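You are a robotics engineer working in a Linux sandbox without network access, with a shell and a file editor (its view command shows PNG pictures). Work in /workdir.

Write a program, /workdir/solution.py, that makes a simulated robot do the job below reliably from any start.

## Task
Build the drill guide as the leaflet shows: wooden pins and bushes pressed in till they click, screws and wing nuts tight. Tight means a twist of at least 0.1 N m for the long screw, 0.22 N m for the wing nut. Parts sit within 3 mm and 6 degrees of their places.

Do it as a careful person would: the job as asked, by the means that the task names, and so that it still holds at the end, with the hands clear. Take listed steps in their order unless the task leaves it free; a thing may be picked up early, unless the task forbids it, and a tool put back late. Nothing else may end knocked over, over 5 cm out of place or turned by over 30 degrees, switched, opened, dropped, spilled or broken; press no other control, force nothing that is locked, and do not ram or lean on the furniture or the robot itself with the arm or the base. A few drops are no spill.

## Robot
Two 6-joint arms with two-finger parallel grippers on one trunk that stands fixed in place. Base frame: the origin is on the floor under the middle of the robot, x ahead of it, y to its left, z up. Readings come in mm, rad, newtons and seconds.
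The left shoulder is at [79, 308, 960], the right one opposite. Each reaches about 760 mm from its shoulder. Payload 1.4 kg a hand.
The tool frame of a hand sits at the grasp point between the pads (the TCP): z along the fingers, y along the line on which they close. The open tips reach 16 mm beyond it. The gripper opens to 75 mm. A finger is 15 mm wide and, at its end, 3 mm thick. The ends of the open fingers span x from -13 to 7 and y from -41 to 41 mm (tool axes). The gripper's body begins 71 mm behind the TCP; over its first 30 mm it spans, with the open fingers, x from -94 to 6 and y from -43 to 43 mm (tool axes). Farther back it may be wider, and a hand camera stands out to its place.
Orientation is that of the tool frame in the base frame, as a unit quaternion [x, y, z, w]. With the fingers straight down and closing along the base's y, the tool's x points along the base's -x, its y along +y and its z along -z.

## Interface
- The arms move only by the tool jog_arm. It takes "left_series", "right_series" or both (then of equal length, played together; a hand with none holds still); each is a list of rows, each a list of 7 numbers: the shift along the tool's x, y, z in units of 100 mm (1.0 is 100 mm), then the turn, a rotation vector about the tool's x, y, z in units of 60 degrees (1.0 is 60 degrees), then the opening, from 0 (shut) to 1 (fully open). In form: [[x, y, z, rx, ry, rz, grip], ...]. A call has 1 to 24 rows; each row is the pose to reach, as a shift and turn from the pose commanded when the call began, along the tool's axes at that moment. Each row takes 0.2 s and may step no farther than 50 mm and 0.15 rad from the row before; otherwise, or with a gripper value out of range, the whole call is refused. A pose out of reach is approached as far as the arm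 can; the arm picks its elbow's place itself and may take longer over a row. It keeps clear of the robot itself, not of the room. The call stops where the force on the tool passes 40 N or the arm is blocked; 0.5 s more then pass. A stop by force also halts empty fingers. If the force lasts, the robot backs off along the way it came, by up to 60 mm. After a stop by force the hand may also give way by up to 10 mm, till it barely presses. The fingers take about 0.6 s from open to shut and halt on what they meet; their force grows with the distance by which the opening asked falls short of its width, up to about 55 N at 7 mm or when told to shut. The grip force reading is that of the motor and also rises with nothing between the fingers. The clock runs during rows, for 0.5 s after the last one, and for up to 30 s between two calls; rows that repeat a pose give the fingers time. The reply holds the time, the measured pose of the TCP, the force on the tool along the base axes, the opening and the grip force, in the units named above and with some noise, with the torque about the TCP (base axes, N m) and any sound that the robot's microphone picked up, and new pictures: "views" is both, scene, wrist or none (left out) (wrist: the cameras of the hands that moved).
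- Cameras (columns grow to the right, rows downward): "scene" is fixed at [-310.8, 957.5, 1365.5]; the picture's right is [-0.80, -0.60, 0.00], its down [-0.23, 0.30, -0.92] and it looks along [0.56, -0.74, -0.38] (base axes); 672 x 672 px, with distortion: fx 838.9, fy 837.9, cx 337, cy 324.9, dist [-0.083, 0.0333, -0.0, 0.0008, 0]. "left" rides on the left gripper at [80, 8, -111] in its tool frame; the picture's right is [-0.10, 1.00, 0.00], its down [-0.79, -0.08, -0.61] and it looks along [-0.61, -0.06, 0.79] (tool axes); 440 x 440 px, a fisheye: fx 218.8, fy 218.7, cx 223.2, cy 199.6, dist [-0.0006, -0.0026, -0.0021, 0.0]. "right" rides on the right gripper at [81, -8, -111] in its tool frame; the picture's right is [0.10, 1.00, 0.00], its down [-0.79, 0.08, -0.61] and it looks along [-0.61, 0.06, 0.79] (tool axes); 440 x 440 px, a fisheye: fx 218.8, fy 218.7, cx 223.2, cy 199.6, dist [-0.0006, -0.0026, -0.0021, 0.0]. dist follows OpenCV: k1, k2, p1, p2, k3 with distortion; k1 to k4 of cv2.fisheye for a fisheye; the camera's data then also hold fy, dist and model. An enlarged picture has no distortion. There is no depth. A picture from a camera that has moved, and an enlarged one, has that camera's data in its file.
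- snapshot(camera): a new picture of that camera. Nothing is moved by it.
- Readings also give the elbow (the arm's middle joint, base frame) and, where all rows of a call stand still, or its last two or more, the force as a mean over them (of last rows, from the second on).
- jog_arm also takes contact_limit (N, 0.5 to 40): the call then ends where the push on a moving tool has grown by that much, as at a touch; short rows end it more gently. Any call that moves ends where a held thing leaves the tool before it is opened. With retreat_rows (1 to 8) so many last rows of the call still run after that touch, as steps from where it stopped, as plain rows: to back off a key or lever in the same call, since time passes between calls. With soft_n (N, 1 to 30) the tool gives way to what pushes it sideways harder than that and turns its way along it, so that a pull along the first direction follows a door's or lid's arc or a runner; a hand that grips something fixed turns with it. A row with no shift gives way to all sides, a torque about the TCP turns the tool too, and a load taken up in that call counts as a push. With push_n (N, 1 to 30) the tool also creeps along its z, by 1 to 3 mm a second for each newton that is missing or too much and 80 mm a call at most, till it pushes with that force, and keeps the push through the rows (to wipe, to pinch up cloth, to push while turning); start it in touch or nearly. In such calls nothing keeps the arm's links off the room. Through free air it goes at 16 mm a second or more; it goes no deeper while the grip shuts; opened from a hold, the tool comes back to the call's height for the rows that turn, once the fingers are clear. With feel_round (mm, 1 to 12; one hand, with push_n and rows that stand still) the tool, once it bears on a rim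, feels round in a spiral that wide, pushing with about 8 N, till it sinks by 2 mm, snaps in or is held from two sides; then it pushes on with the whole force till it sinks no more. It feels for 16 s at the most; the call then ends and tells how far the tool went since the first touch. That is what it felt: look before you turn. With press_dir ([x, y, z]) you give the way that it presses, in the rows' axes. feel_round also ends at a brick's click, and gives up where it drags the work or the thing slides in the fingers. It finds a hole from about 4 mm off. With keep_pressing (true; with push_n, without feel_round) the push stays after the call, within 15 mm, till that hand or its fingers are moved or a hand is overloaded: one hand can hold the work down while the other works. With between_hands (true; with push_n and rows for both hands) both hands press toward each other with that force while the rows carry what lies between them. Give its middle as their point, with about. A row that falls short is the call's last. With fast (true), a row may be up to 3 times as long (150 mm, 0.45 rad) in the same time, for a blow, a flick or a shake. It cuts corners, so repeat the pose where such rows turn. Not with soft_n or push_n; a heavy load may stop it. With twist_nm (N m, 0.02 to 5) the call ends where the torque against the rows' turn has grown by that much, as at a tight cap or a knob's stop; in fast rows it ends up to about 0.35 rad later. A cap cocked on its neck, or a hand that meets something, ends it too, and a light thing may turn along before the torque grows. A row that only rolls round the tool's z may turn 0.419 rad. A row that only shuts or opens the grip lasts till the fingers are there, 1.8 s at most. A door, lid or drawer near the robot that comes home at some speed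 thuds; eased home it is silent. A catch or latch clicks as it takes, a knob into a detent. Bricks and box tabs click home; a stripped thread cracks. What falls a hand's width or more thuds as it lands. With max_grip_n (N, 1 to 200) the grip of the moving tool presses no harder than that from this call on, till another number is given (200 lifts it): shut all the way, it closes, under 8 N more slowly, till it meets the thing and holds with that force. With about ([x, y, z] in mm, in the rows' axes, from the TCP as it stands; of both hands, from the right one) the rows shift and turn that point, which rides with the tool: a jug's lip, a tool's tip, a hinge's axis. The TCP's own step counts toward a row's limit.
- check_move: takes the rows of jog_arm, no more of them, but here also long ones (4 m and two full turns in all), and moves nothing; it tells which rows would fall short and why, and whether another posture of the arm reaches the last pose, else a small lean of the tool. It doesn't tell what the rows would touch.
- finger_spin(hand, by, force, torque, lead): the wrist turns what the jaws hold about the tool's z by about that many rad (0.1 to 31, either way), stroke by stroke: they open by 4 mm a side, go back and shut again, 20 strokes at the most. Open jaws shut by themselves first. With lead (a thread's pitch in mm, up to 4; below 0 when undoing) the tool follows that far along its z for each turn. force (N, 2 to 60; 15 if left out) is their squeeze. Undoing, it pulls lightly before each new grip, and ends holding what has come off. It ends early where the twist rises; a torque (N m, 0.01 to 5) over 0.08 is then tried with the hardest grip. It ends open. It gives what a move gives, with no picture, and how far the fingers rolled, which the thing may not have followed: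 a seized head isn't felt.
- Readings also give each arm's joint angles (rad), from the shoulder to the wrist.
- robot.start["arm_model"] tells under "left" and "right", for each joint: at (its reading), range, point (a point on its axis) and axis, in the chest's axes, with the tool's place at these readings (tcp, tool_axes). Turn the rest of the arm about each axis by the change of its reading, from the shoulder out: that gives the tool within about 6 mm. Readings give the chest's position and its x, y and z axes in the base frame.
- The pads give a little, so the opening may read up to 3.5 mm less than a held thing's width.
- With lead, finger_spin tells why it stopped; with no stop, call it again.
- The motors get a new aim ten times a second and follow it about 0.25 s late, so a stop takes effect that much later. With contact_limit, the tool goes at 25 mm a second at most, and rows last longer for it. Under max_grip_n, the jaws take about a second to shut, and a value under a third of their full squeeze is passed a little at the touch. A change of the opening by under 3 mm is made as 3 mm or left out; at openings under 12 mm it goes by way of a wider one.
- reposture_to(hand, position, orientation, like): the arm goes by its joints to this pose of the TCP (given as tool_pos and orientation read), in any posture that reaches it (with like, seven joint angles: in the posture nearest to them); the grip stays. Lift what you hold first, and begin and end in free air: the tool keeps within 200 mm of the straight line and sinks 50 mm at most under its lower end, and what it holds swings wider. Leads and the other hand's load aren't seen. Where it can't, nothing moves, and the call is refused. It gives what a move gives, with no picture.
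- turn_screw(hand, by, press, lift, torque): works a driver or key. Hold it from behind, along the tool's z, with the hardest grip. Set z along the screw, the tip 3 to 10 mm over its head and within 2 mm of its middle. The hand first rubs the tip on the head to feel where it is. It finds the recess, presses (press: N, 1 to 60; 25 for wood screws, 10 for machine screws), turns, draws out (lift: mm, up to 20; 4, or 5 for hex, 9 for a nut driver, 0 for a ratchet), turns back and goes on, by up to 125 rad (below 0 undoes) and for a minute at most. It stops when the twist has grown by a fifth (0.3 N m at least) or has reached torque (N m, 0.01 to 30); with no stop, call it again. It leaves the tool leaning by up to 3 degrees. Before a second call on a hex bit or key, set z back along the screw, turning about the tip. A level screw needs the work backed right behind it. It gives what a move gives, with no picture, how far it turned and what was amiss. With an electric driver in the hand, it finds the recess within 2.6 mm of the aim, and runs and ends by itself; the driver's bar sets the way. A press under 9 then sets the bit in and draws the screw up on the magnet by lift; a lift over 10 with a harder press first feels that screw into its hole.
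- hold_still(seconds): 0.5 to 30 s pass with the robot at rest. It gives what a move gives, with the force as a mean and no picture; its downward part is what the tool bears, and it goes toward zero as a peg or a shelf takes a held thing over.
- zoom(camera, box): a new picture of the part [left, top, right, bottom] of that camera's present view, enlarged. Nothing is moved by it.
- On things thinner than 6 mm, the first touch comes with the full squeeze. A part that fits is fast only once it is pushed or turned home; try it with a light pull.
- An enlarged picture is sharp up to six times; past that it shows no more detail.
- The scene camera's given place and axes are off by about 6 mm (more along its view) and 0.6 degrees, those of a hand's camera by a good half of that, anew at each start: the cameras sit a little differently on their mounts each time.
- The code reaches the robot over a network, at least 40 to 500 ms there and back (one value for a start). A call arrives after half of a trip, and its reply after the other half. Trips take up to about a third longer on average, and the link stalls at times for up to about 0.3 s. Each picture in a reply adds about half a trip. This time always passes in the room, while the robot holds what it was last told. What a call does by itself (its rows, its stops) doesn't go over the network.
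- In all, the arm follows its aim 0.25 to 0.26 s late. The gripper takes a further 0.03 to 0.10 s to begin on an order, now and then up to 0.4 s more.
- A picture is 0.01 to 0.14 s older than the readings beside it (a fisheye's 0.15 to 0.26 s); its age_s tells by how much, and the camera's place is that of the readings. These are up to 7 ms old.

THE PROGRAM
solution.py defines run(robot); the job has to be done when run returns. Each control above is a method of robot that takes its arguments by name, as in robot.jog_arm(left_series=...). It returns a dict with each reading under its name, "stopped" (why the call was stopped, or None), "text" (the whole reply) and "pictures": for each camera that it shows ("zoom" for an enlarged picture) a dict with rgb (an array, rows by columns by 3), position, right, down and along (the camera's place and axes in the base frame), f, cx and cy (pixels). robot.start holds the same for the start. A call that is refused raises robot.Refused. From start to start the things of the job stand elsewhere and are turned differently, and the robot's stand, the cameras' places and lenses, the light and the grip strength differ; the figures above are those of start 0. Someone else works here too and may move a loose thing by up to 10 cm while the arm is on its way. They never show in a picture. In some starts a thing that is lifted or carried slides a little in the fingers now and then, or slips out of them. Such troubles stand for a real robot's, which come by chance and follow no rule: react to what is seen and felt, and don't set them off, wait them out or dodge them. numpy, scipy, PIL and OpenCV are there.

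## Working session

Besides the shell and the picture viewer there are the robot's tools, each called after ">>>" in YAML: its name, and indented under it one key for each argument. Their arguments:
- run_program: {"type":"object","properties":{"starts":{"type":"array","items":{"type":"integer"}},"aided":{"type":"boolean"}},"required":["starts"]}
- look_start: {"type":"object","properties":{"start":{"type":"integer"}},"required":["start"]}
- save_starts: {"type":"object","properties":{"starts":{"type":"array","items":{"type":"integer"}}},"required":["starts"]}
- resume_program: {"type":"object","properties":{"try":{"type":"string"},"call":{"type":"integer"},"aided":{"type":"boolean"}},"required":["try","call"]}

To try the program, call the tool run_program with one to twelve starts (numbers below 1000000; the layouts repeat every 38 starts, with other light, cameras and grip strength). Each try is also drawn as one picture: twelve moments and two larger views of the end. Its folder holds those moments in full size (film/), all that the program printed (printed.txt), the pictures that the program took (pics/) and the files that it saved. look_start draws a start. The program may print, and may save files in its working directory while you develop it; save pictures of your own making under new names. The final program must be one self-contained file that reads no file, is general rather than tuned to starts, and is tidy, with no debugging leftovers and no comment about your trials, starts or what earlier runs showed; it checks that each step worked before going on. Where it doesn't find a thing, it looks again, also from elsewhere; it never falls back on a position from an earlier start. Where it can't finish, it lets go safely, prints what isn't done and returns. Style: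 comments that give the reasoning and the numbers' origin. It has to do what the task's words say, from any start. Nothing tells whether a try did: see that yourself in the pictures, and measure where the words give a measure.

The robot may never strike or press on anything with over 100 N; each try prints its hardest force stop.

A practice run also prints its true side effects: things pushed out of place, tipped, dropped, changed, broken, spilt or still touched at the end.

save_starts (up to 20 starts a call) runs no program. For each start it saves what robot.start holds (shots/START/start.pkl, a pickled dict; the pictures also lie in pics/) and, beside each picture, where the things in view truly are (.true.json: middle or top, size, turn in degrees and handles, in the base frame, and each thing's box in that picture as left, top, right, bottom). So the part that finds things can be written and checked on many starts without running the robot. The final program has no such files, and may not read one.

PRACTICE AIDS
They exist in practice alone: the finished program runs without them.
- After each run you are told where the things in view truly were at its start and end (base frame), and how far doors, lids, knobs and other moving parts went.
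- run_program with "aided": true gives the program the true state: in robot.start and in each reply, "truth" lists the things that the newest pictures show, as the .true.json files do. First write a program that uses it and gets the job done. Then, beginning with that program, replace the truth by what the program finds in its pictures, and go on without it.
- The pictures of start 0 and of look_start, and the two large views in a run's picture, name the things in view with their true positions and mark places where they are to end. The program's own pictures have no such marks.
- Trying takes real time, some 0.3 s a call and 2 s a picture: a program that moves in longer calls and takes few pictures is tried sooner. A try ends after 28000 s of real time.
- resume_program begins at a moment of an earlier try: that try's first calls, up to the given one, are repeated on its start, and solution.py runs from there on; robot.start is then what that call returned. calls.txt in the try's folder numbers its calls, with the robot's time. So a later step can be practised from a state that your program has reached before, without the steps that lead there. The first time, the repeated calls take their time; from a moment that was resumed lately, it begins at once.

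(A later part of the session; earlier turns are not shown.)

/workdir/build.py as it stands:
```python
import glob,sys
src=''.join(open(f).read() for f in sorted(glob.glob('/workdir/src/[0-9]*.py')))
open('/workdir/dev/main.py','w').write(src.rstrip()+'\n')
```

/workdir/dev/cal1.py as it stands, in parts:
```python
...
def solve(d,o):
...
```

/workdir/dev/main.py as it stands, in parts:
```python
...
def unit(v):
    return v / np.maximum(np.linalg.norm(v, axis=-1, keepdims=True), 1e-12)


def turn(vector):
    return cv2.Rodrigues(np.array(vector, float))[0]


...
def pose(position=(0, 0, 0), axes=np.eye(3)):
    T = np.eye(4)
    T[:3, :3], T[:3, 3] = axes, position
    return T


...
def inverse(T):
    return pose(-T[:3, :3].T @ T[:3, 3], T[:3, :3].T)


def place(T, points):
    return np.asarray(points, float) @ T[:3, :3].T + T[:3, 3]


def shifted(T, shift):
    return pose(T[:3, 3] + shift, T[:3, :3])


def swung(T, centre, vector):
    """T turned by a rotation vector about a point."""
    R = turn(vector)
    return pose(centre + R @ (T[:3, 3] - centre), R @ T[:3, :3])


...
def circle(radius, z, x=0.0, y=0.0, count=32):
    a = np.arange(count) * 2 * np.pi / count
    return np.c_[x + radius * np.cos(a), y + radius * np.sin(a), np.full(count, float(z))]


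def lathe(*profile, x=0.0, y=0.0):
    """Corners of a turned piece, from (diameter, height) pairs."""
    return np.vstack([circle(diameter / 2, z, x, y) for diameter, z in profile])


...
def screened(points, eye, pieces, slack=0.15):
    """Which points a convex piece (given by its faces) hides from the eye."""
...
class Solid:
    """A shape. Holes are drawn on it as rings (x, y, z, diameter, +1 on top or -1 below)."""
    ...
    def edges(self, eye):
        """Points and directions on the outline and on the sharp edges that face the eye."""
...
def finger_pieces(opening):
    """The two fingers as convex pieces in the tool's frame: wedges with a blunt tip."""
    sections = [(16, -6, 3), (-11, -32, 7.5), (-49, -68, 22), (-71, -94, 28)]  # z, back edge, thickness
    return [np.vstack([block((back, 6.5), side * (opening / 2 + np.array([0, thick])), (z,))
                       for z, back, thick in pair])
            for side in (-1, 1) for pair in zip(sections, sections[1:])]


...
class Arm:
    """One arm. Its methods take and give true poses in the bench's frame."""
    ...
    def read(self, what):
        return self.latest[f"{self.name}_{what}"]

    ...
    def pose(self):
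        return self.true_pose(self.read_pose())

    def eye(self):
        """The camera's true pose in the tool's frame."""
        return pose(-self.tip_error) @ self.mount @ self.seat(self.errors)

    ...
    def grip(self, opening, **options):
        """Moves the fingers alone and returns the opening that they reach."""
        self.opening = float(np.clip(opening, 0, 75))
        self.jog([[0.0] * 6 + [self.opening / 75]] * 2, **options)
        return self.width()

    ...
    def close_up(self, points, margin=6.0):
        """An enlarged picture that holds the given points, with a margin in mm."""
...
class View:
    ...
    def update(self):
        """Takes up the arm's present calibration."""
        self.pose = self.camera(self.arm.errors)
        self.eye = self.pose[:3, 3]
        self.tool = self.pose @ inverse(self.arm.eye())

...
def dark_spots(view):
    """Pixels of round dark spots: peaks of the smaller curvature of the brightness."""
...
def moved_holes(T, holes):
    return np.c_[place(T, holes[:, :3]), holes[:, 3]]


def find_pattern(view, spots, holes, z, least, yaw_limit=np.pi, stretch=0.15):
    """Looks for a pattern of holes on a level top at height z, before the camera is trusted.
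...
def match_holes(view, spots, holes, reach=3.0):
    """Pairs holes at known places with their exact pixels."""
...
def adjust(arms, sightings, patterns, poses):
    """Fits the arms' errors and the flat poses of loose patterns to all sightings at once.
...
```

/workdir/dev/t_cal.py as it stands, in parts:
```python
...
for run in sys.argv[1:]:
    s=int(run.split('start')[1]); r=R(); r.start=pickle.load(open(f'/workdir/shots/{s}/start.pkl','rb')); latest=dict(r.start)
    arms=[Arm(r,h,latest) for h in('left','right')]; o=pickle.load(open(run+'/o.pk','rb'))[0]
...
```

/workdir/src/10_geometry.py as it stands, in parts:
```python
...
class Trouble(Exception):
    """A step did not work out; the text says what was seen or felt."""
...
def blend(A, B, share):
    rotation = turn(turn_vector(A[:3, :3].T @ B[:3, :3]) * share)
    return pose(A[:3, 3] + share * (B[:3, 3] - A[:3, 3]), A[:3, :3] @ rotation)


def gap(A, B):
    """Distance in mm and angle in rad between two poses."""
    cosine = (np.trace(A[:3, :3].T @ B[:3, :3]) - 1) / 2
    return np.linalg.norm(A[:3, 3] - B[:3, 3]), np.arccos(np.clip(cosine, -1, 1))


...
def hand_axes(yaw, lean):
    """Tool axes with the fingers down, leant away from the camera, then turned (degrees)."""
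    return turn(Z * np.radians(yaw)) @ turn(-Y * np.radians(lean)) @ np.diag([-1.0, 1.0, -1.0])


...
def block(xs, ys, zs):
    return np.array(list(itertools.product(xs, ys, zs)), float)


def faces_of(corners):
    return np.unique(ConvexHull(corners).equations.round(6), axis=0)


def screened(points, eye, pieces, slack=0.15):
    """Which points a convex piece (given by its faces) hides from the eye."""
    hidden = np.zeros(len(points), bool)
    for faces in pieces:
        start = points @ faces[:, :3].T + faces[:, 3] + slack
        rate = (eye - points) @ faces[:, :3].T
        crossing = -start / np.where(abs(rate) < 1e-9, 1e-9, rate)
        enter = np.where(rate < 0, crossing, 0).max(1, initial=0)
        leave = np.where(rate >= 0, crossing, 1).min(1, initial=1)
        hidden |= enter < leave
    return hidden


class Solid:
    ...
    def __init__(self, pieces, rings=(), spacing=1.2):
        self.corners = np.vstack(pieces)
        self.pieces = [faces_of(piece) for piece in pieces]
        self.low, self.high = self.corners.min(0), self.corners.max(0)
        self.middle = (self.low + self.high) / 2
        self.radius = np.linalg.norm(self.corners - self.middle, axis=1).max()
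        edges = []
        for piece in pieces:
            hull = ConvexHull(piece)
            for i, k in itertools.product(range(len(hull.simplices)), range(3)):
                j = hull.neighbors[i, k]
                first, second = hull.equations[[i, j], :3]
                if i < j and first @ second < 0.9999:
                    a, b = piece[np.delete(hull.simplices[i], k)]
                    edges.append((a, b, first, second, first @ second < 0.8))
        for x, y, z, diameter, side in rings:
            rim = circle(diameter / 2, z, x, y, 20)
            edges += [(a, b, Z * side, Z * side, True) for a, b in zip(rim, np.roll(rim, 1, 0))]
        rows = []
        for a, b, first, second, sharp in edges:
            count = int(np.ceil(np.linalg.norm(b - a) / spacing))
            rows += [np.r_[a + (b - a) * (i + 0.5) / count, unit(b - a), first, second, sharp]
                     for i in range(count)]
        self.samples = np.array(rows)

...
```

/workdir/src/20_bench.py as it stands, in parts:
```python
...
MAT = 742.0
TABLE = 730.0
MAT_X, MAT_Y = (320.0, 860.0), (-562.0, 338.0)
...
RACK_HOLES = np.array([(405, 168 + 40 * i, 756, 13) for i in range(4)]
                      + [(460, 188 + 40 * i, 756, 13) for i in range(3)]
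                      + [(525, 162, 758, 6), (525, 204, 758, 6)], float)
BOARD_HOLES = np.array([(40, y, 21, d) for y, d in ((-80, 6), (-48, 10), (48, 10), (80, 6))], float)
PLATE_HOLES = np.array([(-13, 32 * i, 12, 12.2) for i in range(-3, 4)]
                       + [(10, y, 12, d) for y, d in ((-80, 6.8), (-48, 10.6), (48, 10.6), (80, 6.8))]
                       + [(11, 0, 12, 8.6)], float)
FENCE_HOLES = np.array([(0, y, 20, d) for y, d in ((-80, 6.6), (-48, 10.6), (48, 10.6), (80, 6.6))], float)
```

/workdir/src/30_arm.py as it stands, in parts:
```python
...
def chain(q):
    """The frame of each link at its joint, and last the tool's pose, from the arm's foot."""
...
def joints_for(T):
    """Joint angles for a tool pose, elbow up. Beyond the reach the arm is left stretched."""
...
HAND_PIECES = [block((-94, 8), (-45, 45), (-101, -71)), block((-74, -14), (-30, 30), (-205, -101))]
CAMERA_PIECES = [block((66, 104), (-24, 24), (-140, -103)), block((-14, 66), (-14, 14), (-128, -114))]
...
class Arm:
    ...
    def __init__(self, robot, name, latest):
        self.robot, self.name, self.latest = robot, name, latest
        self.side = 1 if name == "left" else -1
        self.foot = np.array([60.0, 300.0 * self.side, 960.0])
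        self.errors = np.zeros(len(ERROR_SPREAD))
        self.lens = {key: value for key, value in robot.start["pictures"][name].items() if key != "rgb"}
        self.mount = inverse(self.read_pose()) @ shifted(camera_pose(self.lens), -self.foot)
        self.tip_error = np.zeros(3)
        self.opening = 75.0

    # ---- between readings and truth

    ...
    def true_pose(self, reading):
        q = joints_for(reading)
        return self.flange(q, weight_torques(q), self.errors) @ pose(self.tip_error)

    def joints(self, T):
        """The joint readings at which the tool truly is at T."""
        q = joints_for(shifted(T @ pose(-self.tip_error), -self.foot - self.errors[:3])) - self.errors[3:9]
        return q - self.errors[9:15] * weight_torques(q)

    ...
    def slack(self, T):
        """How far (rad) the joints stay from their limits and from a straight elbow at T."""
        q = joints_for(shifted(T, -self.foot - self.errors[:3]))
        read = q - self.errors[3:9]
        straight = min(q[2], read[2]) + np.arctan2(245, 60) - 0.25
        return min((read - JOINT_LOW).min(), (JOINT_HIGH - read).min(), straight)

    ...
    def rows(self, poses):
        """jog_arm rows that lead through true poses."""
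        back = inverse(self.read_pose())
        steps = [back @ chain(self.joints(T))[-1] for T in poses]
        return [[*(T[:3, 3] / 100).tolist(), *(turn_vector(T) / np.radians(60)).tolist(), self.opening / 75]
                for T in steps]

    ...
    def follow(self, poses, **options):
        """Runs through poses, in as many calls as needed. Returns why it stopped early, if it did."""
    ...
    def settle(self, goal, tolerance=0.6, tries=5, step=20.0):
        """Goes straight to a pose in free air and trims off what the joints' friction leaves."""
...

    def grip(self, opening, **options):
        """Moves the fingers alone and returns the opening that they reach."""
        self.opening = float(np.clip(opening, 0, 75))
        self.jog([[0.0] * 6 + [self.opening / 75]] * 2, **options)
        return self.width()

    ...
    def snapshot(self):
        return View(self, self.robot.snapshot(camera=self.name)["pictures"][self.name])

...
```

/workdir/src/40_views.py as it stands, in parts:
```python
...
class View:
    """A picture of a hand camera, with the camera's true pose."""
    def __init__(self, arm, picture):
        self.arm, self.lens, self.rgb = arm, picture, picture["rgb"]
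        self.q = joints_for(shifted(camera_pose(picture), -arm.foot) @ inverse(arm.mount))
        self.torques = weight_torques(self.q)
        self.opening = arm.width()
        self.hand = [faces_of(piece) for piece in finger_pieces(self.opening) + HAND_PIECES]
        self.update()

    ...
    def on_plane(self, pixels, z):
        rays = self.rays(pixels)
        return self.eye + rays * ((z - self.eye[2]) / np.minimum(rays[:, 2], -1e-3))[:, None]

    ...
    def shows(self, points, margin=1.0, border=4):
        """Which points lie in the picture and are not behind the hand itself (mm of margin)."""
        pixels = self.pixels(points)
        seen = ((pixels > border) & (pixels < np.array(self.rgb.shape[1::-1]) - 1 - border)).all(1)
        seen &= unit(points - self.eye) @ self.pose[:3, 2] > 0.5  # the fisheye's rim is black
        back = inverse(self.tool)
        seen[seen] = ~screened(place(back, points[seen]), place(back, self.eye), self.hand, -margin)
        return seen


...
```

```bash
cd /workdir/src; cat > 45_fit.py <<'EOF'
# ======================================================================================
# Fitting shapes to the edges in pictures
# ======================================================================================

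def edge_field(view):
    """Per pixel, the 2 x 2 tensor of the squared colour gradient, in units of the grain.

    Logarithms make an edge as strong in the hand's shadow as in the light. Hue counts
    more than brightness, as shadows have no edge in it.
    """
    if view.field is None:
        red, green, blue = np.log(view.rgb.astype(np.float32) + 14).transpose(2, 0, 1)
        size = 0.7 if view.lens.get("model") == "fisheye" else 1.2
        planes = [cv2.GaussianBlur((red + green + blue) / 3, (0, 0), size),
                  cv2.GaussianBlur(red - green, (0, 0), size * 1.3) * 1.5,
                  cv2.GaussianBlur(blue - green, (0, 0), size * 1.3) * 1.5]
        gx, gy = (np.array([cv2.Sobel(plane, -1, *order) for plane in planes]) for order in ((1, 0), (0, 1)))
        field = np.array([(gx * gx).sum(0), (gx * gy).sum(0), (gy * gy).sum(0)])
        view.field = field / max(np.median((field[0] + field[2])[40:180, 60:380]), 1e-4)
    return view.field


def edge_strength(view, pixels, normals):
    """How much more the colour changes across a line than along it."""
    xx, xy, yy = (map_coordinates(plane, np.moveaxis(pixels, -1, 0)[::-1], order=1) for plane in edge_field(view))
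    nx, ny = normals[..., 0], normals[..., 1]
    across = np.maximum(xx * nx * nx + 2 * xy * nx * ny + yy * ny * ny, 0)
    return np.maximum(np.sqrt(across) - 0.7 * np.sqrt(np.maximum(xx + yy - across, 0)), 0)


def credit(strength):
    """0 for grain, towards 1 for a clear edge, so that one bright edge cannot outvote the rest."""
    return strength ** 2 / (strength ** 2 + 2.5 ** 2)


def visible_edges(solid, T, view, cover=(), most=260):
    """Edge points in the solid's frame, and their normals in the picture.

    cover: (solid, pose) pairs that may stand in front. None: not even the hand does.
    """
    points, along = solid.edges(place(inverse(T), view.eye))
    keep = view.shows(place(T, points), -1e3 if cover is None else 0.6)
    for other, there in cover or ():
        back = inverse(there)
        keep &= ~screened(place(back @ T, points), place(back, view.eye), other.pieces, 0.05)
    keep = np.nonzero(keep)[0]
    keep = keep[::len(keep) // most + 1]
    tangent = unit(view.pixels(place(T, points[keep] + 0.1 * along[keep])) - view.pixels(place(T, points[keep])))
    return points[keep], tangent[:, ::-1] * (1, -1)


def freedom(shifts=(), turns=()):
    """Ways in which a pose is uncertain: shifts (mm) and turns (rad), each as long as its spread."""
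    return np.array([np.r_[v, 0, 0, 0] for v in shifts] + [np.r_[0, 0, 0, v] for v in turns])


def fit(solid, T, views, free, reach=2.0, cover=(), pivot=None):
    """Moves a solid, within `free`, till its edges lie on those of the pictures.

    reach is how far off (mm) the edges may be at first. Returns the pose and the share of
    its visible edges that the pictures bear out.
    """
    centre = place(T, solid.middle) if pivot is None else pivot
    amounts, support = np.zeros(len(free)), 0.0

    def moved(u):
        twist = u @ free
        return shifted(swung(T, centre, twist[3:]), twist[:3])

    for width in np.geomspace(reach, min(reach, 0.35), 7):
        now = moved(amounts)
        slopes, offsets, weights, credits = [], [], [], []
        for view in views:
            points, normals = visible_edges(solid, now, view, cover)
            if len(points) < 8:
                continue
            pixels, scale = view.pixels(place(now, points)), view.scale(centre)
            span = max(width * scale, 1.2)
            steps = np.linspace(-1.5, 1.5, 25) * span
            profile = edge_strength(view, pixels[:, None] + steps[:, None] * normals[:, None], normals[:, None])
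            before, here, after = profile[:, :-2], profile[:, 1:-1], profile[:, 2:]
            worth = credit(here) * (here >= np.maximum(before, after)) * np.exp(-0.5 * (steps[1:-1] / span) ** 2)
            pick = np.arange(len(points)), worth.argmax(1)
            nudge = 0.5 * (after - before)[pick] / np.maximum((2 * here - before - after)[pick], 1e-6)
            offsets.append((steps[1:-1][pick[1]] + np.clip(nudge, -1, 1) * (steps[1] - steps[0])) / span)
            slopes.append(np.array([((view.pixels(place(moved(amounts + 0.01 * step), points)) - pixels)
                                     * normals).sum(1) / 0.01 / span for step in np.eye(len(free))]).T)
            # Neighbouring samples share their errors: a picture counts as 60 of them.
            weights.append(worth[pick] * min(1, 60 / len(points)) * 9)
            credits.append(worth[pick])
        if not slopes:
            return T, 0.0
        slope, offset, weight = np.vstack(slopes), np.concatenate(offsets), np.concatenate(weights)
        change = np.zeros(len(free))
        for _ in range(4):
            trust = weight / (1 + 6 * (offset - slope @ change) ** 2)
            change = np.linalg.solve(slope.T * trust @ slope + np.eye(len(free)), slope.T * trust @ offset - amounts)
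        amounts, support = amounts + change, np.concatenate(credits).mean()
    return moved(amounts), support


def edge_maps(view, blur):
    """Edge credit for eight directions of the normal, widened by `blur` pixels."""
    xx, xy, yy = edge_field(view)
    maps = []
    for angle in np.arange(8) * np.pi / 8:
        nx, ny = np.float32(np.cos(angle)), np.float32(np.sin(angle))
        across = np.maximum(xx * nx * nx + 2 * xy * nx * ny + yy * ny * ny, 0)
        strength = np.maximum(np.sqrt(across) - np.sqrt(np.maximum(xx + yy - across, 0)), 0)
        maps.append(cv2.GaussianBlur(credit(strength), (0, 0), blur))
    return np.array(maps)


def search(solid, guesses, views, shifts, cover=(), keep=3):
    """Scores each guessed pose at each shift by the edges under it. Returns the best, one per guess."""
    step = np.sort(np.linalg.norm(shifts - shifts[0], axis=1))[1]
    maps = [edge_maps(view, max(0.6, 0.45 * step * view.scale(guesses[0][:3, 3]))) for view in views]
    results = []
    for T in guesses:
        scores = np.zeros(len(shifts))
        for view, field in zip(views, maps):
            points, normals = visible_edges(solid, T, view, cover, 90)
            if len(points) >= 8:
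                centre = place(T, solid.middle)
                moves = view.pixels(centre + shifts) - view.pixels(centre[None])
                pixels = np.rint(view.pixels(place(T, points)) + moves[:, None]).astype(int)
                pixels = np.clip(pixels, 0, np.array(field.shape[:0:-1]) - 1)
                bins = np.rint(np.arctan2(normals[:, 1], normals[:, 0]) * 8 / np.pi).astype(int) % 8
                scores += field[bins, pixels[..., 1], pixels[..., 0]].sum(1) / max(len(points), 30)
        results.append((scores.max() / len(views), shifted(T, shifts[scores.argmax()])))
    return [T for _, T in sorted(results, key=lambda result: -result[0])[:keep]]


def grid(reach, step, first=X, second=Y):
    steps = np.arange(-np.ceil(reach / step), np.ceil(reach / step) + 1) * step
    return np.array([a * first + b * second for a in steps for b in steps if np.hypot(a, b) <= reach + step])


def calibrate_fingertips(arm):
    """Finds where the camera sits against the fingers, from their tips at two openings."""
    for _ in range(2):
        found = []
        for opening in (14, 75):
            width = arm.grip(opening)
            tips = Solid(finger_pieces(width)[::2])
            tips.samples = tips.samples[tips.samples[:, 2] > -6]
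            view = arm.close_up(place(arm.pose(), tips.samples[:, :3]), 8)
            axes = view.tool[:3, :3].T
            guess = search(tips, [view.tool], [view], grid(9, 0.7, *view.pose[:3, :2].T), None)[0]
            found.append((width, view, *fit(tips, guess, [view], freedom(4 * axes), 1.5, None)))
        return found


EOF
python - <<'EOF'
s=open('/workdir/src/40_views.py').read()
s=s.replace("        self.opening = arm.width()\n","        self.opening, self.field = arm.width(), None\n")
s=s.replace("""        back = inverse(self.tool)
        seen[seen] = ~screened(place(back, points[seen]), place(back, self.eye), self.hand, -margin)
""","""        if margin is not None:
            back = inverse(self.tool)
            seen[seen] = ~screened(place(back, points[seen]), place(back, self.eye), self.hand, -margin)
""")
open('/workdir/src/40_views.py','w').write(s)
s=open('/workdir/src/45_fit.py').read()
s=s.replace("-1e3 if cover is None else 0.6","None if cover is None else 0.6")
open('/workdir/src/45_fit.py','w').write(s)
EOF
cd ..; python build.py; cat > dev/dbg.py <<'EOF'
import pickle,glob,sys,time,os
import main
from main import *
from PIL import Image
np.set_printoptions(precision=2,suppress=True,linewidth=170)
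class R: pass
def fake(s):
    r=R(); r.start=pickle.load(open(f'/workdir/shots/{s}/start.pkl','rb')); latest=dict(r.start)
    return [Arm(r,h,latest) for h in('left','right')]
def draw(view,items=(),up=1,text=None,gain=None):
    im=view.rgb.copy()
    if gain: im=np.clip(255*(im/255.)**gain,0,255).astype(np.uint8)
    if up!=1: im=cv2.resize(im,None,fx=up,fy=up,interpolation=cv2.INTER_CUBIC)
    for it in items:
        solid,T=it[:2]; col=it[2] if len(it)>2 else (0,255,0)
        p,_=visible_edges(solid,T,view,it[3] if len(it)>3 else (),600)
        for u in (view.pixels(place(T,p))+.5)*up-.5: cv2.circle(im,tuple(np.rint(u).astype(int).tolist()),0 if up==1 else 1,col,-1)
    if text: cv2.putText(im,text,(3,14),0,.45,(255,255,0))
    return im
def sheet(ims,cols,path='/tmp/m.png'):
    h=max(i.shape[0] for i in ims); w=max(i.shape[1] for i in ims); M=np.zeros((h*((len(ims)+cols-1)//cols),w*cols,3),np.uint8)
    for k,i in enumerate(ims): M[k//cols*h:k//cols*h+i.shape[0],k%cols*w:k%cols*w+i.shape[1]]=i
    Image.fromarray(M).save(path)
EOF
cat > dev/t_nut.py <<'EOF'
from dbg import *
arms=fake(7); a=arms[1]
def nut(D=15,H=10,t=3,poly=((6,1),(11,2.6),(19,12.3),(19,18),(12.8,19),(6.4,10)),bore=8):
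    return Solid([lathe((D,0),(D,H))]+[np.array([(s*r,y,h) for r,h in poly for y in(-t/2,t/2)]) for s in(-1,1)],[(0,0,0,bore,-1),(0,0,H,bore,1)],.8)
N=nut(); ims=[]; Ts=[]; V=[]
for k in range(8):
    v=View(a,pickle.load(open(f'/workdir/runs/011_start7/nut{k}.pkl','rb'))['pic']); V.append(v)
    c=v.on_plane(np.array([[220.,240]]),749)[0]; t=time.time()
    G=[pose(c,turn(Z*y)@turn(X*np.pi/2)@turn(X*tilt))@pose(-N.middle) for y in np.radians(np.arange(0,360,10)) for tilt in (0,.45)]
    best=max((fit(N,T,[v],freedom(np.eye(3)*4,np.eye(3)*.2),2) for T in search(N,G,[v],grid(14,1.),keep=5)),key=lambda r:r[1])
    T=best[0]; Ts.append(T); print(k,round(best[1],2),T[:3,3],'axis',T[:3,2],'wing',T[:3,0],round(time.time()-t,1)); ims.append(draw(v,[(N,T)],gain=.6))
sheet(ims,4); pickle.dump(Ts,open('/tmp/nutT.pk','wb'))
EOF
cd dev; python t_nut.py
```

```text
0 0.69 [ 399.25 -441.78  756.48] axis [0.28 0.96 0.04] wing [-0.96  0.28  0.05] 0.3
1 0.69 [ 399.99 -440.58  752.84] axis [0.28 0.96 0.04] wing [-0.96  0.28  0.02] 0.4
2 0.77 [ 399.96 -439.14  749.73] axis [0.28 0.95 0.13] wing [-0.96  0.28 -0.05] 0.4
3 0.57 [ 400.23 -437.86  752.51] axis [0.29 0.96 0.02] wing [-0.96  0.29  0.  ] 0.4
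4 0.6 [ 399.87 -437.38  751.56] axis [0.29 0.95 0.1 ] wing [-0.95  0.3  -0.06] 0.4
5 0.61 [ 395.96 -441.47  759.94] axis [0.26 0.97 0.03] wing [-0.97  0.26 -0.01] 0.4
6 0.82 [ 398.66 -437.56  748.86] axis [0.28 0.95 0.1 ] wing [-0.96  0.28  0.07] 0.3
7 0.65 [ 400.53 -440.51  756.  ] axis [0.25 0.97 0.02] wing [-0.97  0.25 -0.01] 0.4
```

View /tmp/m.png

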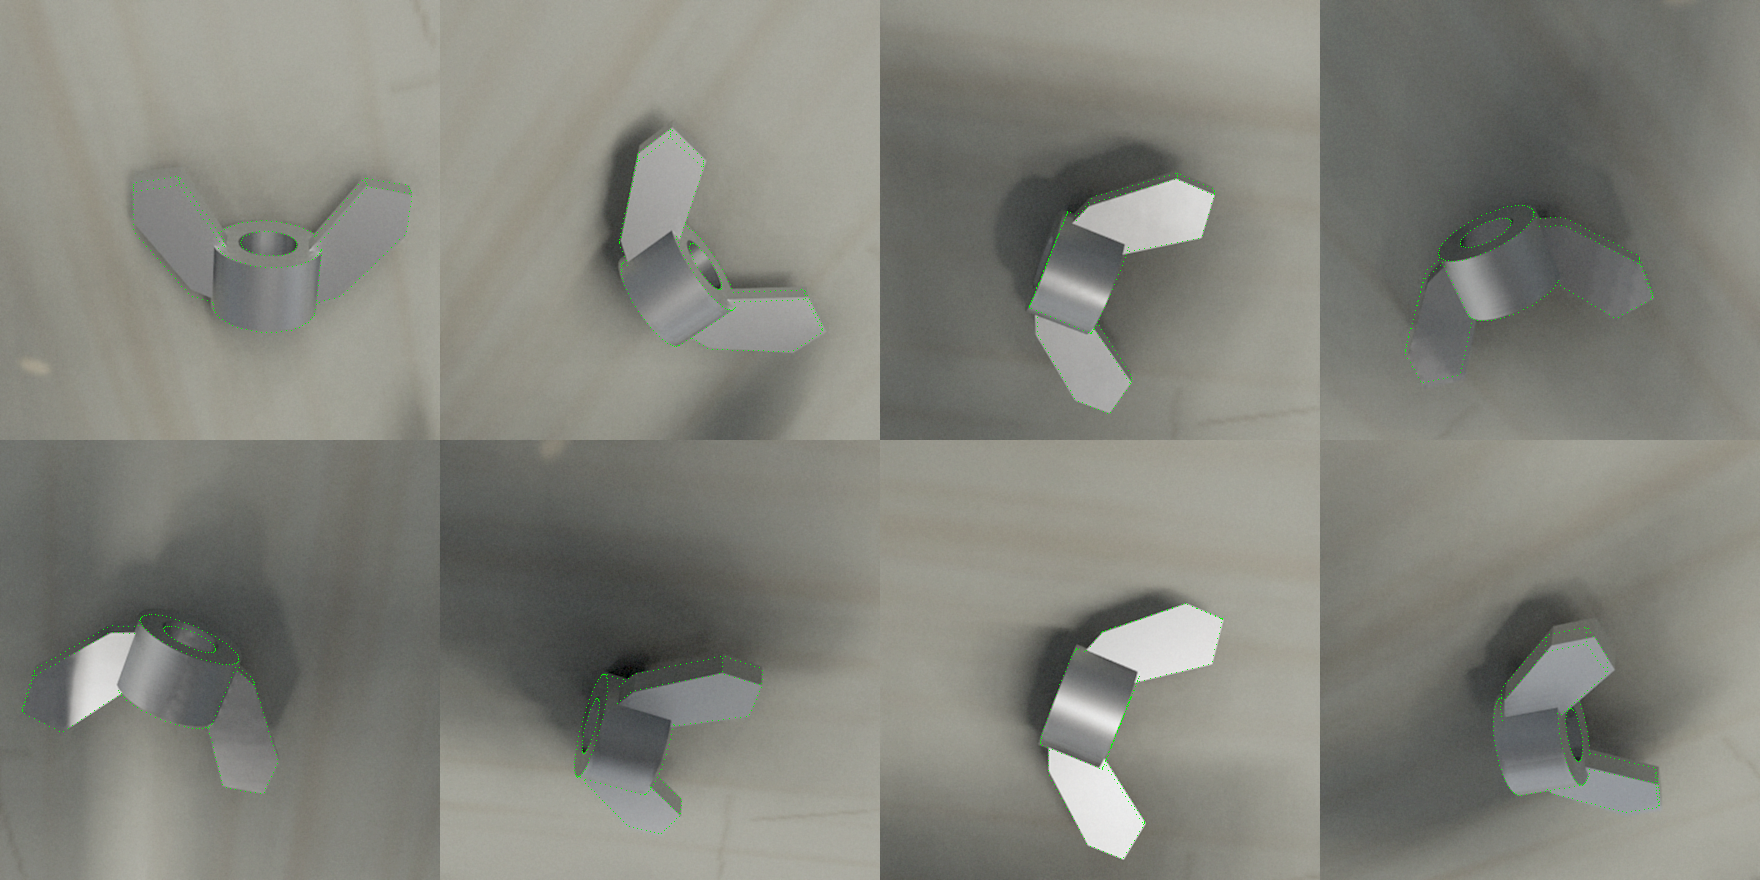

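```bash
cd /workdir/src; cat >> 20_bench.py <<'EOF'
def rings(holes):
    return [(*hole, 1) for hole in holes]


# Each part has its origin in the middle of its lowest face, and z pointing up as built in.
WING = ((6, 1), (11, 2.6), (19, 12.3), (19, 18), (12.8, 19), (6.4, 10))  # (radius, height)
BUSH = [lathe((10.8, 0), (12, 0.6), (12, 10)), lathe((18, 10), (18, 21))]
SOLIDS = {
    "board": Solid([block((-65, 65), (-180, 180), (3, 21))]
                   + [lathe((8, 21), (8, 49.2), (6.4, 50), y=y) for y in (-156, 156)], rings(BOARD_HOLES), 2.5),
    "fence": Solid([block((-15, 15), (-180, 180), (0, 20))], rings(FENCE_HOLES), 2.5),
    "plate": Solid([block((-25, 25), (-114, 114), (0, 12))], rings(PLATE_HOLES), 2.5),
    "pin": Solid([lathe((7.5, 0), (10, 1.5), (10, 42.5), (7.5, 44))]),
    "screw": Solid([lathe((4.4, 0), (6, 0.8), (6, 38)), lathe((11, 38), (11, 41), (9, 42))]),
    "blue bush": Solid(BUSH, [(0, 0, 21, 5.7, 1), (0, 0, 0, 5.7, -1)]),
    "red bush": Solid(BUSH, [(0, 0, 21, 7.7, 1), (0, 0, 0, 7.7, -1)]),
    "stop block": Solid([block((-24.5, 24.5), (-18, 18), (0, 20))], [(0, 0, 20, 9.8, 1), (0, 0, 0, 9.8, -1)]),
    "washer": Solid([lathe((24, 0), (24, 2))], [(0, 0, 2, 8.4, 1)]),
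    "wing nut": Solid([lathe((15, 0), (15, 10))]
                      + [np.array([(side * r, y, z) for r, z in WING for y in (-2, 2)]) for side in (-1, 1)],
                      [(0, 0, 10, 8, 1), (0, 0, 0, 8, -1)]),
    "index pin": Solid([lathe((6.4, 0), (8, 0.8), (8, 10)), lathe((12, 10), (12, 24)),
                        lathe((20, 24), (20, 37), (12, 41))]),
}

PIN_PLACES = [(525, 246, MAT), (525, 288, MAT)]
WASHER_PLACES = [(475, -362, 752), (475, -422, 752)]
SUPPORTS = [block((312, 1000), (-570, 1200), (690, TABLE)), block(MAT_X, MAT_Y, (TABLE, MAT))]
FURNITURE = [
    block((391, 419), (147, 309), (MAT, 756)),  # the racks
    block((446, 474), (165, 289), (MAT, 756)),
    block((511, 539), (100, 309), (MAT, 758)),
    *[lathe((14, MAT), (14, z), x=x, y=y) for x, y, z in WASHER_PLACES],  # the washers' pegs
    *[lathe((7, z), (7, z + 8), x=x, y=y) for x, y, z in WASHER_PLACES],
    block((625, 685), (118, 318), (MAT, 802)),  # the tool stand and its two drivers
    lathe((36, 802), (36, 895), x=655, y=178),
    block((628, 682), (232, 284), (802, 935)),
    np.vstack([block((665, 900), (-325, 100), (MAT,)), block((770, 900), (-325, 100), (1030,))]),  # the leaflet
    block((570, 657), (345, 452), (TABLE, 752)),  # the tray and the other kit behind it
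    block((680, 900), (330, 480), (TABLE, 900)),
    block((-200, 1000), (-800, -595), (0, 1500)),  # the wall
]


EOF
cat > 50_cell.py <<'EOF'
# ======================================================================================
# Keeping clear of things
# ======================================================================================

def skin(corners, spacing):
    """Points spread over the surface of a convex piece."""
    points = []
    for a, b, c in corners[ConvexHull(corners).simplices]:
        count = int(np.ceil(max(np.linalg.norm([b - a, c - a, c - b], axis=1)) / (spacing / 2)))
        points += [a + (b - a) * i / count + (c - a) * j / count
                   for i in range(count + 1) for j in range(count + 1 - i)]
    points = np.vstack([corners, points])
    return np.vstack([corners, points[np.unique((points / spacing).round(), axis=0, return_index=True)[1]]])


def with_margins(*groups):
    """Rows of (x, y, z, margin, side): side tells which finger a point moves with."""
    return np.vstack([np.c_[points, np.full(len(points), margin), np.full(len(points), side)]
                      for points, margin, side in groups])


# The farther from the fingertips, the less exactly a point's place is known.
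SHUT = finger_pieces(0)
HAND_SKIN = with_margins((skin(SHUT[0], 3), 0, -1), (skin(SHUT[3], 3), 0, 1),
                         *[(skin(SHUT[i], 7), 1.5, side) for i, side in ((1, -1), (2, -1), (4, 1), (5, 1))],
                         *[(skin(piece, 11), 5, 0) for piece in HAND_PIECES + CAMERA_PIECES])
WRIST_SKIN = with_margins((skin(block((-40, 112), (-38, 38), (-40, 88)), 16), 10, 0))  # on the wrist pitch link


class Thing:
    """A loose part: what kind it is, where it lies and whether it is built in."""

    def __init__(self, kind, T):
        self.kind, self.solid, self.pose, self.built = kind, SOLIDS[kind], T, False

    @property
    def middle(self):
        return place(self.pose, self.solid.middle)


class Obstacles:
    """Convex pieces standing on the bench."""

    FIXED = [(faces_of(piece), piece.min(0), piece.max(0)) for piece in SUPPORTS + FURNITURE]

    def __init__(self, things, supports=True):
        self.pieces = self.FIXED[0 if supports else len(SUPPORTS):]
        for thing in things:
            for faces, corners in zip(thing.solid.pieces, thing.solid.parts):
                corners = place(thing.pose, corners)
                self.pieces.append((faces @ inverse(thing.pose), corners.min(0), corners.max(0)))
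        self.low, self.high = (np.array([piece[i] for piece in self.pieces]) for i in (1, 2))

    def clearance(self, points, margins=0.0, enough=12.0):
        """The least room that the points have beyond their margins, counted up to `enough`."""
        margins = np.broadcast_to(margins, len(points))
        reach = enough + margins.max()
        close = ((self.low < points.max(0) + reach) & (self.high > points.min(0) - reach)).all(1)
        for i in np.nonzero(close)[0]:
            faces, low, high = self.pieces[i]
            near = ((points > low - reach) & (points < high + reach)).all(1)
            if near.any():
                enough = min(enough, ((points[near] @ faces[:, :3].T + faces[:, 3]).max(1) - margins[near]).min())
        return enough

    def around(self, arm, T, opening, load=None):
        """The room round a hand at T, and round the points (tool frame) of what it carries."""
        points = HAND_SKIN[:, :3] + np.outer(HAND_SKIN[:, 4], Y * opening / 2)
        wrist = shifted(chain(joints_for(shifted(T, -arm.foot - arm.errors[:3])))[3], arm.foot + arm.errors[:3])
        room = min(self.clearance(place(T, points), HAND_SKIN[:, 3]),
                   self.clearance(place(wrist, WRIST_SKIN[:, :3]), WRIST_SKIN[:, 3]))
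        return room if load is None else min(room, self.clearance(place(T, load)))


class Cell:
    """The two arms and all that is known of the bench."""

    def __init__(self, robot):
        latest = dict(robot.start)
        self.left, self.right = self.arms = [Arm(robot, name, latest) for name in ("left", "right")]
        self.things = []

    def obstacles(self, *without, supports=True):
        held = [arm.held for arm in self.arms]
        return Obstacles([thing for thing in self.things if thing not in held + list(without)], supports)

    def other(self, arm):
        return self.right if arm is self.left else self.left

    def home(self, arm):
        """Up and to its own side, where the arm is out of the other one's way."""
        return pose(arm.foot + arm.errors[:3] + (215, 40 * arm.side + 35, 20), hand_axes(0, 0))

    def park(self, arm):
        if gap(arm.pose(), self.home(arm))[0] > 25:
            self.travel(arm, self.home(arm), alone=False)

    def route(self, arm, start, goal):
        """Poses from start to goal: up, across by the joints, and down; as low as is free."""
        obstacles = self.obstacles()
        load = arm.held and place(arm.hold, arm.held.solid.skin)

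        def room(T):
            return obstacles.around(arm, T, arm.opening, load) if arm.slack(T) > 0 else -np.inf

        def raised(T, height, pull):
            inward = unit((arm.foot + arm.errors[:3] - T[:3, 3]) * (1, 1, 0))
            return shifted(T, Z * max(height - T[2, 3], 0) + inward * pull * (T[0, 3] > arm.errors[0] + 380))

        def straight(A, B):
            count = int(np.ceil(gap(A, B)[0] / 15))
            return [blend(A, B, (i + 1) / count) for i in range(count)]

        least = [min(6, room(T) - 0.5) for T in (start, goal)]
        lowest = min(start[2, 3], goal[2, 3])
        for rise, pull in sorted(itertools.product((0, 25, 50, 80, 120, 170, 230), (0, 25, 60, 120)), key=sum):
            up, down = (raised(T, lowest + rise, pull) for T in (start, goal))
            a, b = arm.joints(up), arm.joints(down)
            count = int(np.ceil(max(abs(b - a) @ (500, 500, 400, 220, 170, 45) / 45, abs(b - a).sum() / 0.17, 1)))
            across = [arm.true_pose(chain(a + (b - a) * (i + 1) / count)[-1]) for i in range(count)]
            legs = straight(start, up), across, straight(down, goal)
            needs = least[0], 6 if count > 2 else min(least), least[1]
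            if all(room(T) >= need for leg, need in zip(legs, needs) for T in leg):
                return [T for leg in legs for T in leg]
        raise Trouble(f"no free way for the {arm.name} hand")

    def travel(self, arm, goal, alone=True):
        if alone:
            self.park(self.other(arm))
        stopped = arm.follow(self.route(arm, arm.pose(), goal))
        if stopped:
            raise Trouble(f"the {arm.name} arm was stopped on its way: {stopped}")

    def viewpoint(self, arm, x, y, z, yaw, lean):
        """The asked pose, or one drawn back and leant forward till it is free and in reach."""
        obstacles = self.obstacles()
        for back in range(0, 200, 15):
            inward = unit((arm.foot + arm.errors[:3] - (x, y, z)) * (1, 1, 0))
            T = pose((x, y, z + back / 4) + back * inward, hand_axes(yaw, lean + back / 8))
            if arm.slack(T) > 0.08 and obstacles.around(arm, T, arm.opening) >= 12:
                return T
        return None


EOF
cat > 55_survey.py <<'EOF'
# ======================================================================================
# The survey: where the arms stand, and how their readings are off
# ======================================================================================

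# Hand poses (x, y, z, yaw, lean) that between them see all the mat from some 200 mm, and
# that spread each joint over the angles at which it will work.
VIEWPOINTS = {
    "left": [(410, 330, 850, 15, 0), (500, 340, 850, -10, 22), (450, 250, 870, 75, 35), (505, 200, 845, 0, 18),
             (400, 170, 850, -10, -5), (440, 200, 880, -95, -25), (510, 70, 850, -20, 20), (400, 20, 850, -25, 5),
             (470, -80, 870, -85, 30), (520, -60, 880, -30, 35)],
    "right": [(400, -470, 850, -15, 0), (520, -460, 850, 0, 20), (515, -340, 850, 10, 15), (400, -330, 850, 15, 0),
              (440, -170, 880, -70, 30), (430, -130, 880, 95, -25), (530, -160, 870, 5, 30), (410, -90, 860, 30, 5),
              (470, 20, 880, 20, 35), (430, 110, 890, 70, 30)],
}
PATTERNS = {"racks": RACK_HOLES, "plate": PLATE_HOLES, "board": BOARD_HOLES}


def find_bench(cell):
    """Looks for the racks from above all tall things; that tells roughly where the arms stand."""
    arm = cell.left
    for x, y in ((400, 230), (440, 300), (350, 130), (440, 130), (350, 350)):
        arm.settle(pose((x, y, 965), hand_axes(0, 3)), 8, step=40)
        view = arm.snapshot()
        found = find_pattern(view, dark_spots(view), RACK_HOLES, RACK_HOLES[0, 2], 7, yaw_limit=0.5)
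        if found:
            adjust([arm], [(view, "racks", found[1])], PATTERNS, {})
            cell.right.errors[:2] = arm.errors[:2]
            return
    raise Trouble("the racks are nowhere to be seen")


def find_board(views):
    """The board's row of holes. The fence has the same row, but in dark wood."""
    found = []
    for view in views:
        points = view.on_plane(view.spots, MAT + 21)
        ground = cv2.GaussianBlur(view.rgb, (0, 0), 7)[tuple(view.spots.astype(int).T[::-1])].astype(float)
        pale = (ground[:, 0] > 1.12 * ground[:, 2]) & (ground[:, 1] > 0.8 * ground[:, 0]) & (points[:, 0] < 660)
        pattern = find_pattern(view, view.spots[pale], BOARD_HOLES, MAT + 21, 4, yaw_limit=0.6, stretch=0.03)
        if pattern and pattern[0][1, 3] < 100:
            found.append(pattern[0])
    return commonest(found)


def commonest(poses):
    """The pose that most of the others agree with."""
    return max(poses, key=lambda A: sum(gap(A, B)[0] < 8 and gap(A, B)[1] < 0.1 for B in poses), default=None)


def survey(cell):
    """Calibrates both arms on the holes of racks, plate and board. Returns the pictures."""
    find_bench(cell)
    views = []
    for arm in cell.arms:
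        for viewpoint in VIEWPOINTS[arm.name]:
            T = cell.viewpoint(arm, *viewpoint)
            if T is not None:
                cell.travel(arm, T)
                arm.rest()
                views.append(arm.snapshot())
    return views


def calibrate(cell, views):
    sightings, plates = [], []
    for view in views:
        view.spots = dark_spots(view)
        racks = find_pattern(view, view.spots, RACK_HOLES, RACK_HOLES[0, 2], 7, yaw_limit=0.3)
        plate = find_pattern(view, view.spots, PLATE_HOLES, MAT + 12, 9)
        if racks and np.linalg.norm(place(racks[0], RACK_HOLES[5, :3]) - RACK_HOLES[5, :3]) < 60:
            sightings.append((view, "racks", racks[1]))
        if plate:
            sightings.append((view, "plate", plate[1]))
            plates.append(plate[0])
    poses = {"plate": commonest(plates)} if plates else {}
    miss = adjust(cell.arms, sightings, PATTERNS, poses)
    for _ in range(2):
        for view in views:
            view.update()
        board = poses.get("board", find_board(views))
        if board is not None:
            poses["board"] = board
        sightings = [(view, name, match_holes(view, view.spots, moved_holes(poses.get(name, np.eye(4)), PATTERNS[name])))
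                     for view in views for name in ("racks", *poses)]
        sightings = [sighting for sighting in sightings if sighting[2]]
        miss = adjust(cell.arms, sightings, PATTERNS, poses)
    for view in views:
        view.update()
    return poses, miss, sightings


EOF
python - <<'EOF'
s=open('/workdir/src/10_geometry.py').read()
s=s.replace("        self.corners = np.vstack(pieces)\n","        self.parts, self.corners = pieces, np.vstack(pieces)\n        self.skin = np.vstack([skin(piece, 4 * spacing) for piece in pieces])\n")
c=open('/workdir/src/50_cell.py').read()
i=c.index('def skin('); j=c.index('def with_margins')
sk=c[i:j]; c=c[:i]+c[j:]
s=s.replace("def screened(",sk+"def screened(")
open('/workdir/src/10_geometry.py','w').write(s); open('/workdir/src/50_cell.py','w').write(c)
s=open('/workdir/src/30_arm.py').read()
s=s.replace("        self.opening = 75.0\n","        self.opening = 75.0\n        self.held, self.hold = None, None  # what the fingers hold, and its pose in the tool's frame\n")
s=s.replace("    def grip(self","""    def rest(self):
        \"\"\"Waits till a picture, which is up to 0.26 s old, shows the arm at rest.\"\"\"
        self.call("hold_still", seconds=0.5)

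    def grip(self""")
open('/workdir/src/30_arm.py','w').write(s)
s=open('/workdir/src/45_fit.py').read()
s=s[:s.index('def calibrate_fingertips')]
open('/workdir/src/45_fit.py','w').write(s)
EOF
cd ..; python build.py; cat > dev/rec.py <<'EOF'
"""dev-only proxy: counts calls, keeps truth, saves state"""
import pickle,os,sys,time
import numpy as np
class Rec:
    def __init__(s,robot,n0=0):
        s.r=robot; s.start=robot.start; s.Refused=robot.Refused; s.n=n0; s.truth=list(robot.start.get('truth') or []); s.log=open('log.txt','a')
    def __getattr__(s,name):
        if name.startswith('__'): raise AttributeError(name)
        f=getattr(s.r,name)
        def call(**kw):
            r=f(**kw); s.n+=1
            if r.get('truth'): s.truth+=r['truth']; s.last_truth=r['truth']
            h='left' if 'left_series' in kw or kw.get('hand')=='left' or kw.get('camera')=='left' else 'right'
            if name not in('snapshot','zoom'):
                opt={k:v for k,v in kw.items() if 'series' not in k}; rows=kw.get(h+'_series',[])
                extra={k:v for k,v in r.items() if not k.startswith(('left_','right_','chest')) and k not in('text','pictures','time','truth') and v is not None}
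                s.log.write(f"{s.n} {name} {h[0]} n={len(rows)} {np.round(np.array(rows[-1])*[100,100,100,60,60,60,75],1).tolist() if rows else ''} {opt} -> t={r.get('time')} p={r.get(h+'_tool_pos')} F={r.get(h+'_contact_force')} T={r.get(h+'_ft_torque')} w={r.get(h+'_gripper_width')}/{r.get(h+'_grasp_force')} {extra}\n")
            else: s.log.write(f"{s.n} {name} {h[0]}\n")
            s.log.flush(); return r
        return call
    def __getstate__(s): return {'n':s.n}
    def __setstate__(s,d): s.__dict__.update(d)
def save(obj,name): pickle.dump(obj,open(name,'wb'))
EOF
cat > solution.py <<'EOF'
import sys,time; sys.path.insert(0,'/workdir/dev')
from main import *
from rec import *
def run(robot):
    robot=Rec(robot); t=time.time(); cell=Cell(robot)
    views=survey(cell); tips=[]
    for arm in cell.arms:
        cell.travel(arm,cell.viewpoint(arm,520,-112+arm.side*60,850,-20*arm.side,20))
        for w in (14,75):
            arm.grip(w); arm.rest(); P=np.array([(6,s*(w/2+5),z) for s in(-1,1) for z in(16,-6)]); tips.append(arm.close_up(place(arm.pose(),P),8))
    save(dict(cell=cell,views=views,tips=tips,truth=robot.truth),'survey.pk')
    print(len(views),time.time()-t); poses,miss,S=calibrate(cell,views); print(miss,{k:v[:3,3].round(1) for k,v in poses.items()})
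EOF
cd dev; python -c "
import time; t=time.time()
from main import *; print(time.time()-t,len(HAND_SKIN),len(WRIST_SKIN),{k:(len(s.samples),len(s.skin)) for k,s in SOLIDS.items()})"
```

```text
2.040722131729126 2008 308 {'board': (1920, 1274), 'fence': (736, 458), 'plate': (708, 250), 'pin': (1376, 210), 'screw': (1408, 255), 'blue bush': (872, 244), 'red bush': (912, 244), 'stop block': (432, 314), 'washer': (232, 89), 'wing nut': (724, 156), 'index pin': (1504, 398)}
```

>>> run_program:
  starts: [1,13]
  aided: true

```text
start 1: the program ran to its end; ended at 140 s after 87 calls; force stops 0; side effects: none; picture: runs/013_start1/film.png
truly, at the start (base frame, mm): guide fence middle [355.0, -112.0, 752.0], turned -90.0 degrees; bush plate middle [285.0, -112.0, 748.0], turned -90.0 degrees; stop block middle [263.0, -304.0, 752.0], turned 74.0 degrees; wide washer middle [375.0, -362.0, 753.0], turned -90.0 degrees; stop block middle [256.0, -367.0, 752.0], turned 109.0 degrees; wide washer middle [375.0, -422.0, 753.0], turned -90.0 degrees; index pin middle [286.0, 70.0, 762.0], turned 119.0 degrees; blue drill bush middle [235.0, 220.0, 752.0], turned -147.0 degrees; red drill bush middle [265.0, 158.0, 752.0], turned 107.0 degrees; blue drill bush middle [332.0, 207.0, 753.0], turned -84.0 degrees; red drill bush middle [465.0, 236.0, 752.0], turned 31.0 degrees; blue drill bush middle [237.0, 305.0, 752.0], turned 131.0 degrees; red drill bush middle [379.0, 158.0, 752.0], turned 106.0 degrees; blue drill bush middle [230.0, 162.0, 752.0], turned 78.0 degrees; locating pin middle [425.0, 288.0, 764.0], turned -90.0 degrees; long screw middle [260.0, 34.0, 746.0], turned -19.0 degrees
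truly, at the end (base frame, mm): guide fence middle [355.0, -112.0, 752.0], turned -90.0 degrees; bush plate middle [285.0, -112.0, 748.0], turned -90.0 degrees; stop block middle [263.0, -304.0, 752.0], turned 74.0 degrees; wide washer middle [375.0, -362.0, 753.0], turned -90.0 degrees; stop block middle [256.0, -367.0, 752.0], turned 109.0 degrees; wide washer middle [375.0, -422.0, 753.0], turned -90.0 degrees; index pin middle [286.0, 70.0, 762.0], turned 119.0 degrees; blue drill bush middle [235.0, 220.0, 752.0], turned -147.0 degrees; red drill bush middle [265.0, 158.0, 752.0], turned 107.0 degrees; blue drill bush middle [332.0, 207.0, 753.0], turned -84.0 degrees; red drill bush middle [465.0, 236.0, 752.0], turned 31.0 degrees; blue drill bush middle [237.0, 305.0, 752.0], turned 131.0 degrees; red drill bush middle [379.0, 158.0, 752.0], turned 106.0 degrees; blue drill bush middle [230.0, 162.0, 752.0], turned 78.0 degrees; locating pin middle [425.0, 288.0, 764.0], turned -90.0 degrees; long screw middle [260.0, 34.0, 746.0], turned -19.0 degrees
20 97.8568503856659
0.30045631283021024 {'plate': array([ 385.7, -112.6,  742. ]), 'board': array([ 415.5, -112.1,  742. ])}

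start 13: the program ran to its end; ended at 132 s after 85 calls; force stops 0; side effects: none; picture: runs/013_start13/film.png
truly, at the start (base frame, mm): guide fence middle [555.0, -12.0, 752.0], turned -90.0 degrees; bush plate middle [485.0, -12.0, 748.0], turned -90.0 degrees; stop block middle [637.0, -374.0, 752.0], turned 11.0 degrees; wide washer middle [575.0, -262.0, 753.0], turned -90.0 degrees; stop block middle [506.0, -260.0, 752.0], turned -24.0 degrees; wide washer middle [575.0, -322.0, 753.0], turned -90.0 degrees; index pin middle [451.0, 301.0, 762.0], turned -125.0 degrees; blue drill bush middle [502.0, 430.0, 752.0], turned -27.0 degrees; red drill bush middle [484.0, 220.0, 752.0], turned 158.0 degrees; blue drill bush middle [432.0, 343.0, 752.0], turned 126.0 degrees; red drill bush middle [654.0, 382.0, 752.0], turned 76.0 degrees; blue drill bush middle [441.0, 154.0, 752.0], turned 117.0 degrees; red drill bush middle [550.0, 251.0, 752.0], turned 155.0 degrees; blue drill bush middle [533.0, 340.0, 753.0], turned -111.0 degrees; locating pin middle [625.0, 388.0, 764.0], turned -90.0 degrees; long screw middle [689.0, 347.0, 746.0], turned -20.0 degrees
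truly, at the end (base frame, mm): guide fence middle [555.0, -12.0, 752.0], turned -90.0 degrees; bush plate middle [485.0, -12.0, 748.0], turned -90.0 degrees; stop block middle [637.0, -374.0, 752.0], turned 11.0 degrees; wide washer middle [575.0, -262.0, 753.0], turned -90.0 degrees; stop block middle [506.0, -260.0, 752.0], turned -24.0 degrees; wide washer middle [575.0, -322.0, 753.0], turned -90.0 degrees; index pin middle [451.0, 301.0, 762.0], turned -125.0 degrees; blue drill bush middle [502.0, 430.0, 752.0], turned -27.0 degrees; red drill bush middle [484.0, 220.0, 752.0], turned 158.0 degrees; blue drill bush middle [432.0, 343.0, 752.0], turned 126.0 degrees; red drill bush middle [654.0, 382.0, 752.0], turned 76.0 degrees; blue drill bush middle [441.0, 154.0, 752.0], turned 117.0 degrees; red drill bush middle [550.0, 251.0, 752.0], turned 155.0 degrees; blue drill bush middle [533.0, 340.0, 753.0], turned -111.0 degrees; locating pin middle [625.0, 388.0, 764.0], turned -90.0 degrees; long screw middle [689.0, 347.0, 746.0], turned -20.0 degrees
19 93.17095041275024
0.25752120330287553 {'plate': array([ 385.6, -113. ,  742. ]), 'board': array([ 569.3, -111.5,  742. ])}
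```

```bash
cd /workdir/dev; cat > t1.py <<'EOF'
from dbg import *
d=pickle.load(open(sys.argv[1]+'/survey.pk','rb')); cell,views=d['cell'],d['views']
poses,miss,S=calibrate(cell,views)
F=Solid(FURNITURE[:-1],spacing=3)
ims=[draw(v,[(F,np.eye(4))])[:330] for v in views]
sheet(ims,4)
EOF
python t1.py ../runs/013_start13
```

```text
(no output)
```

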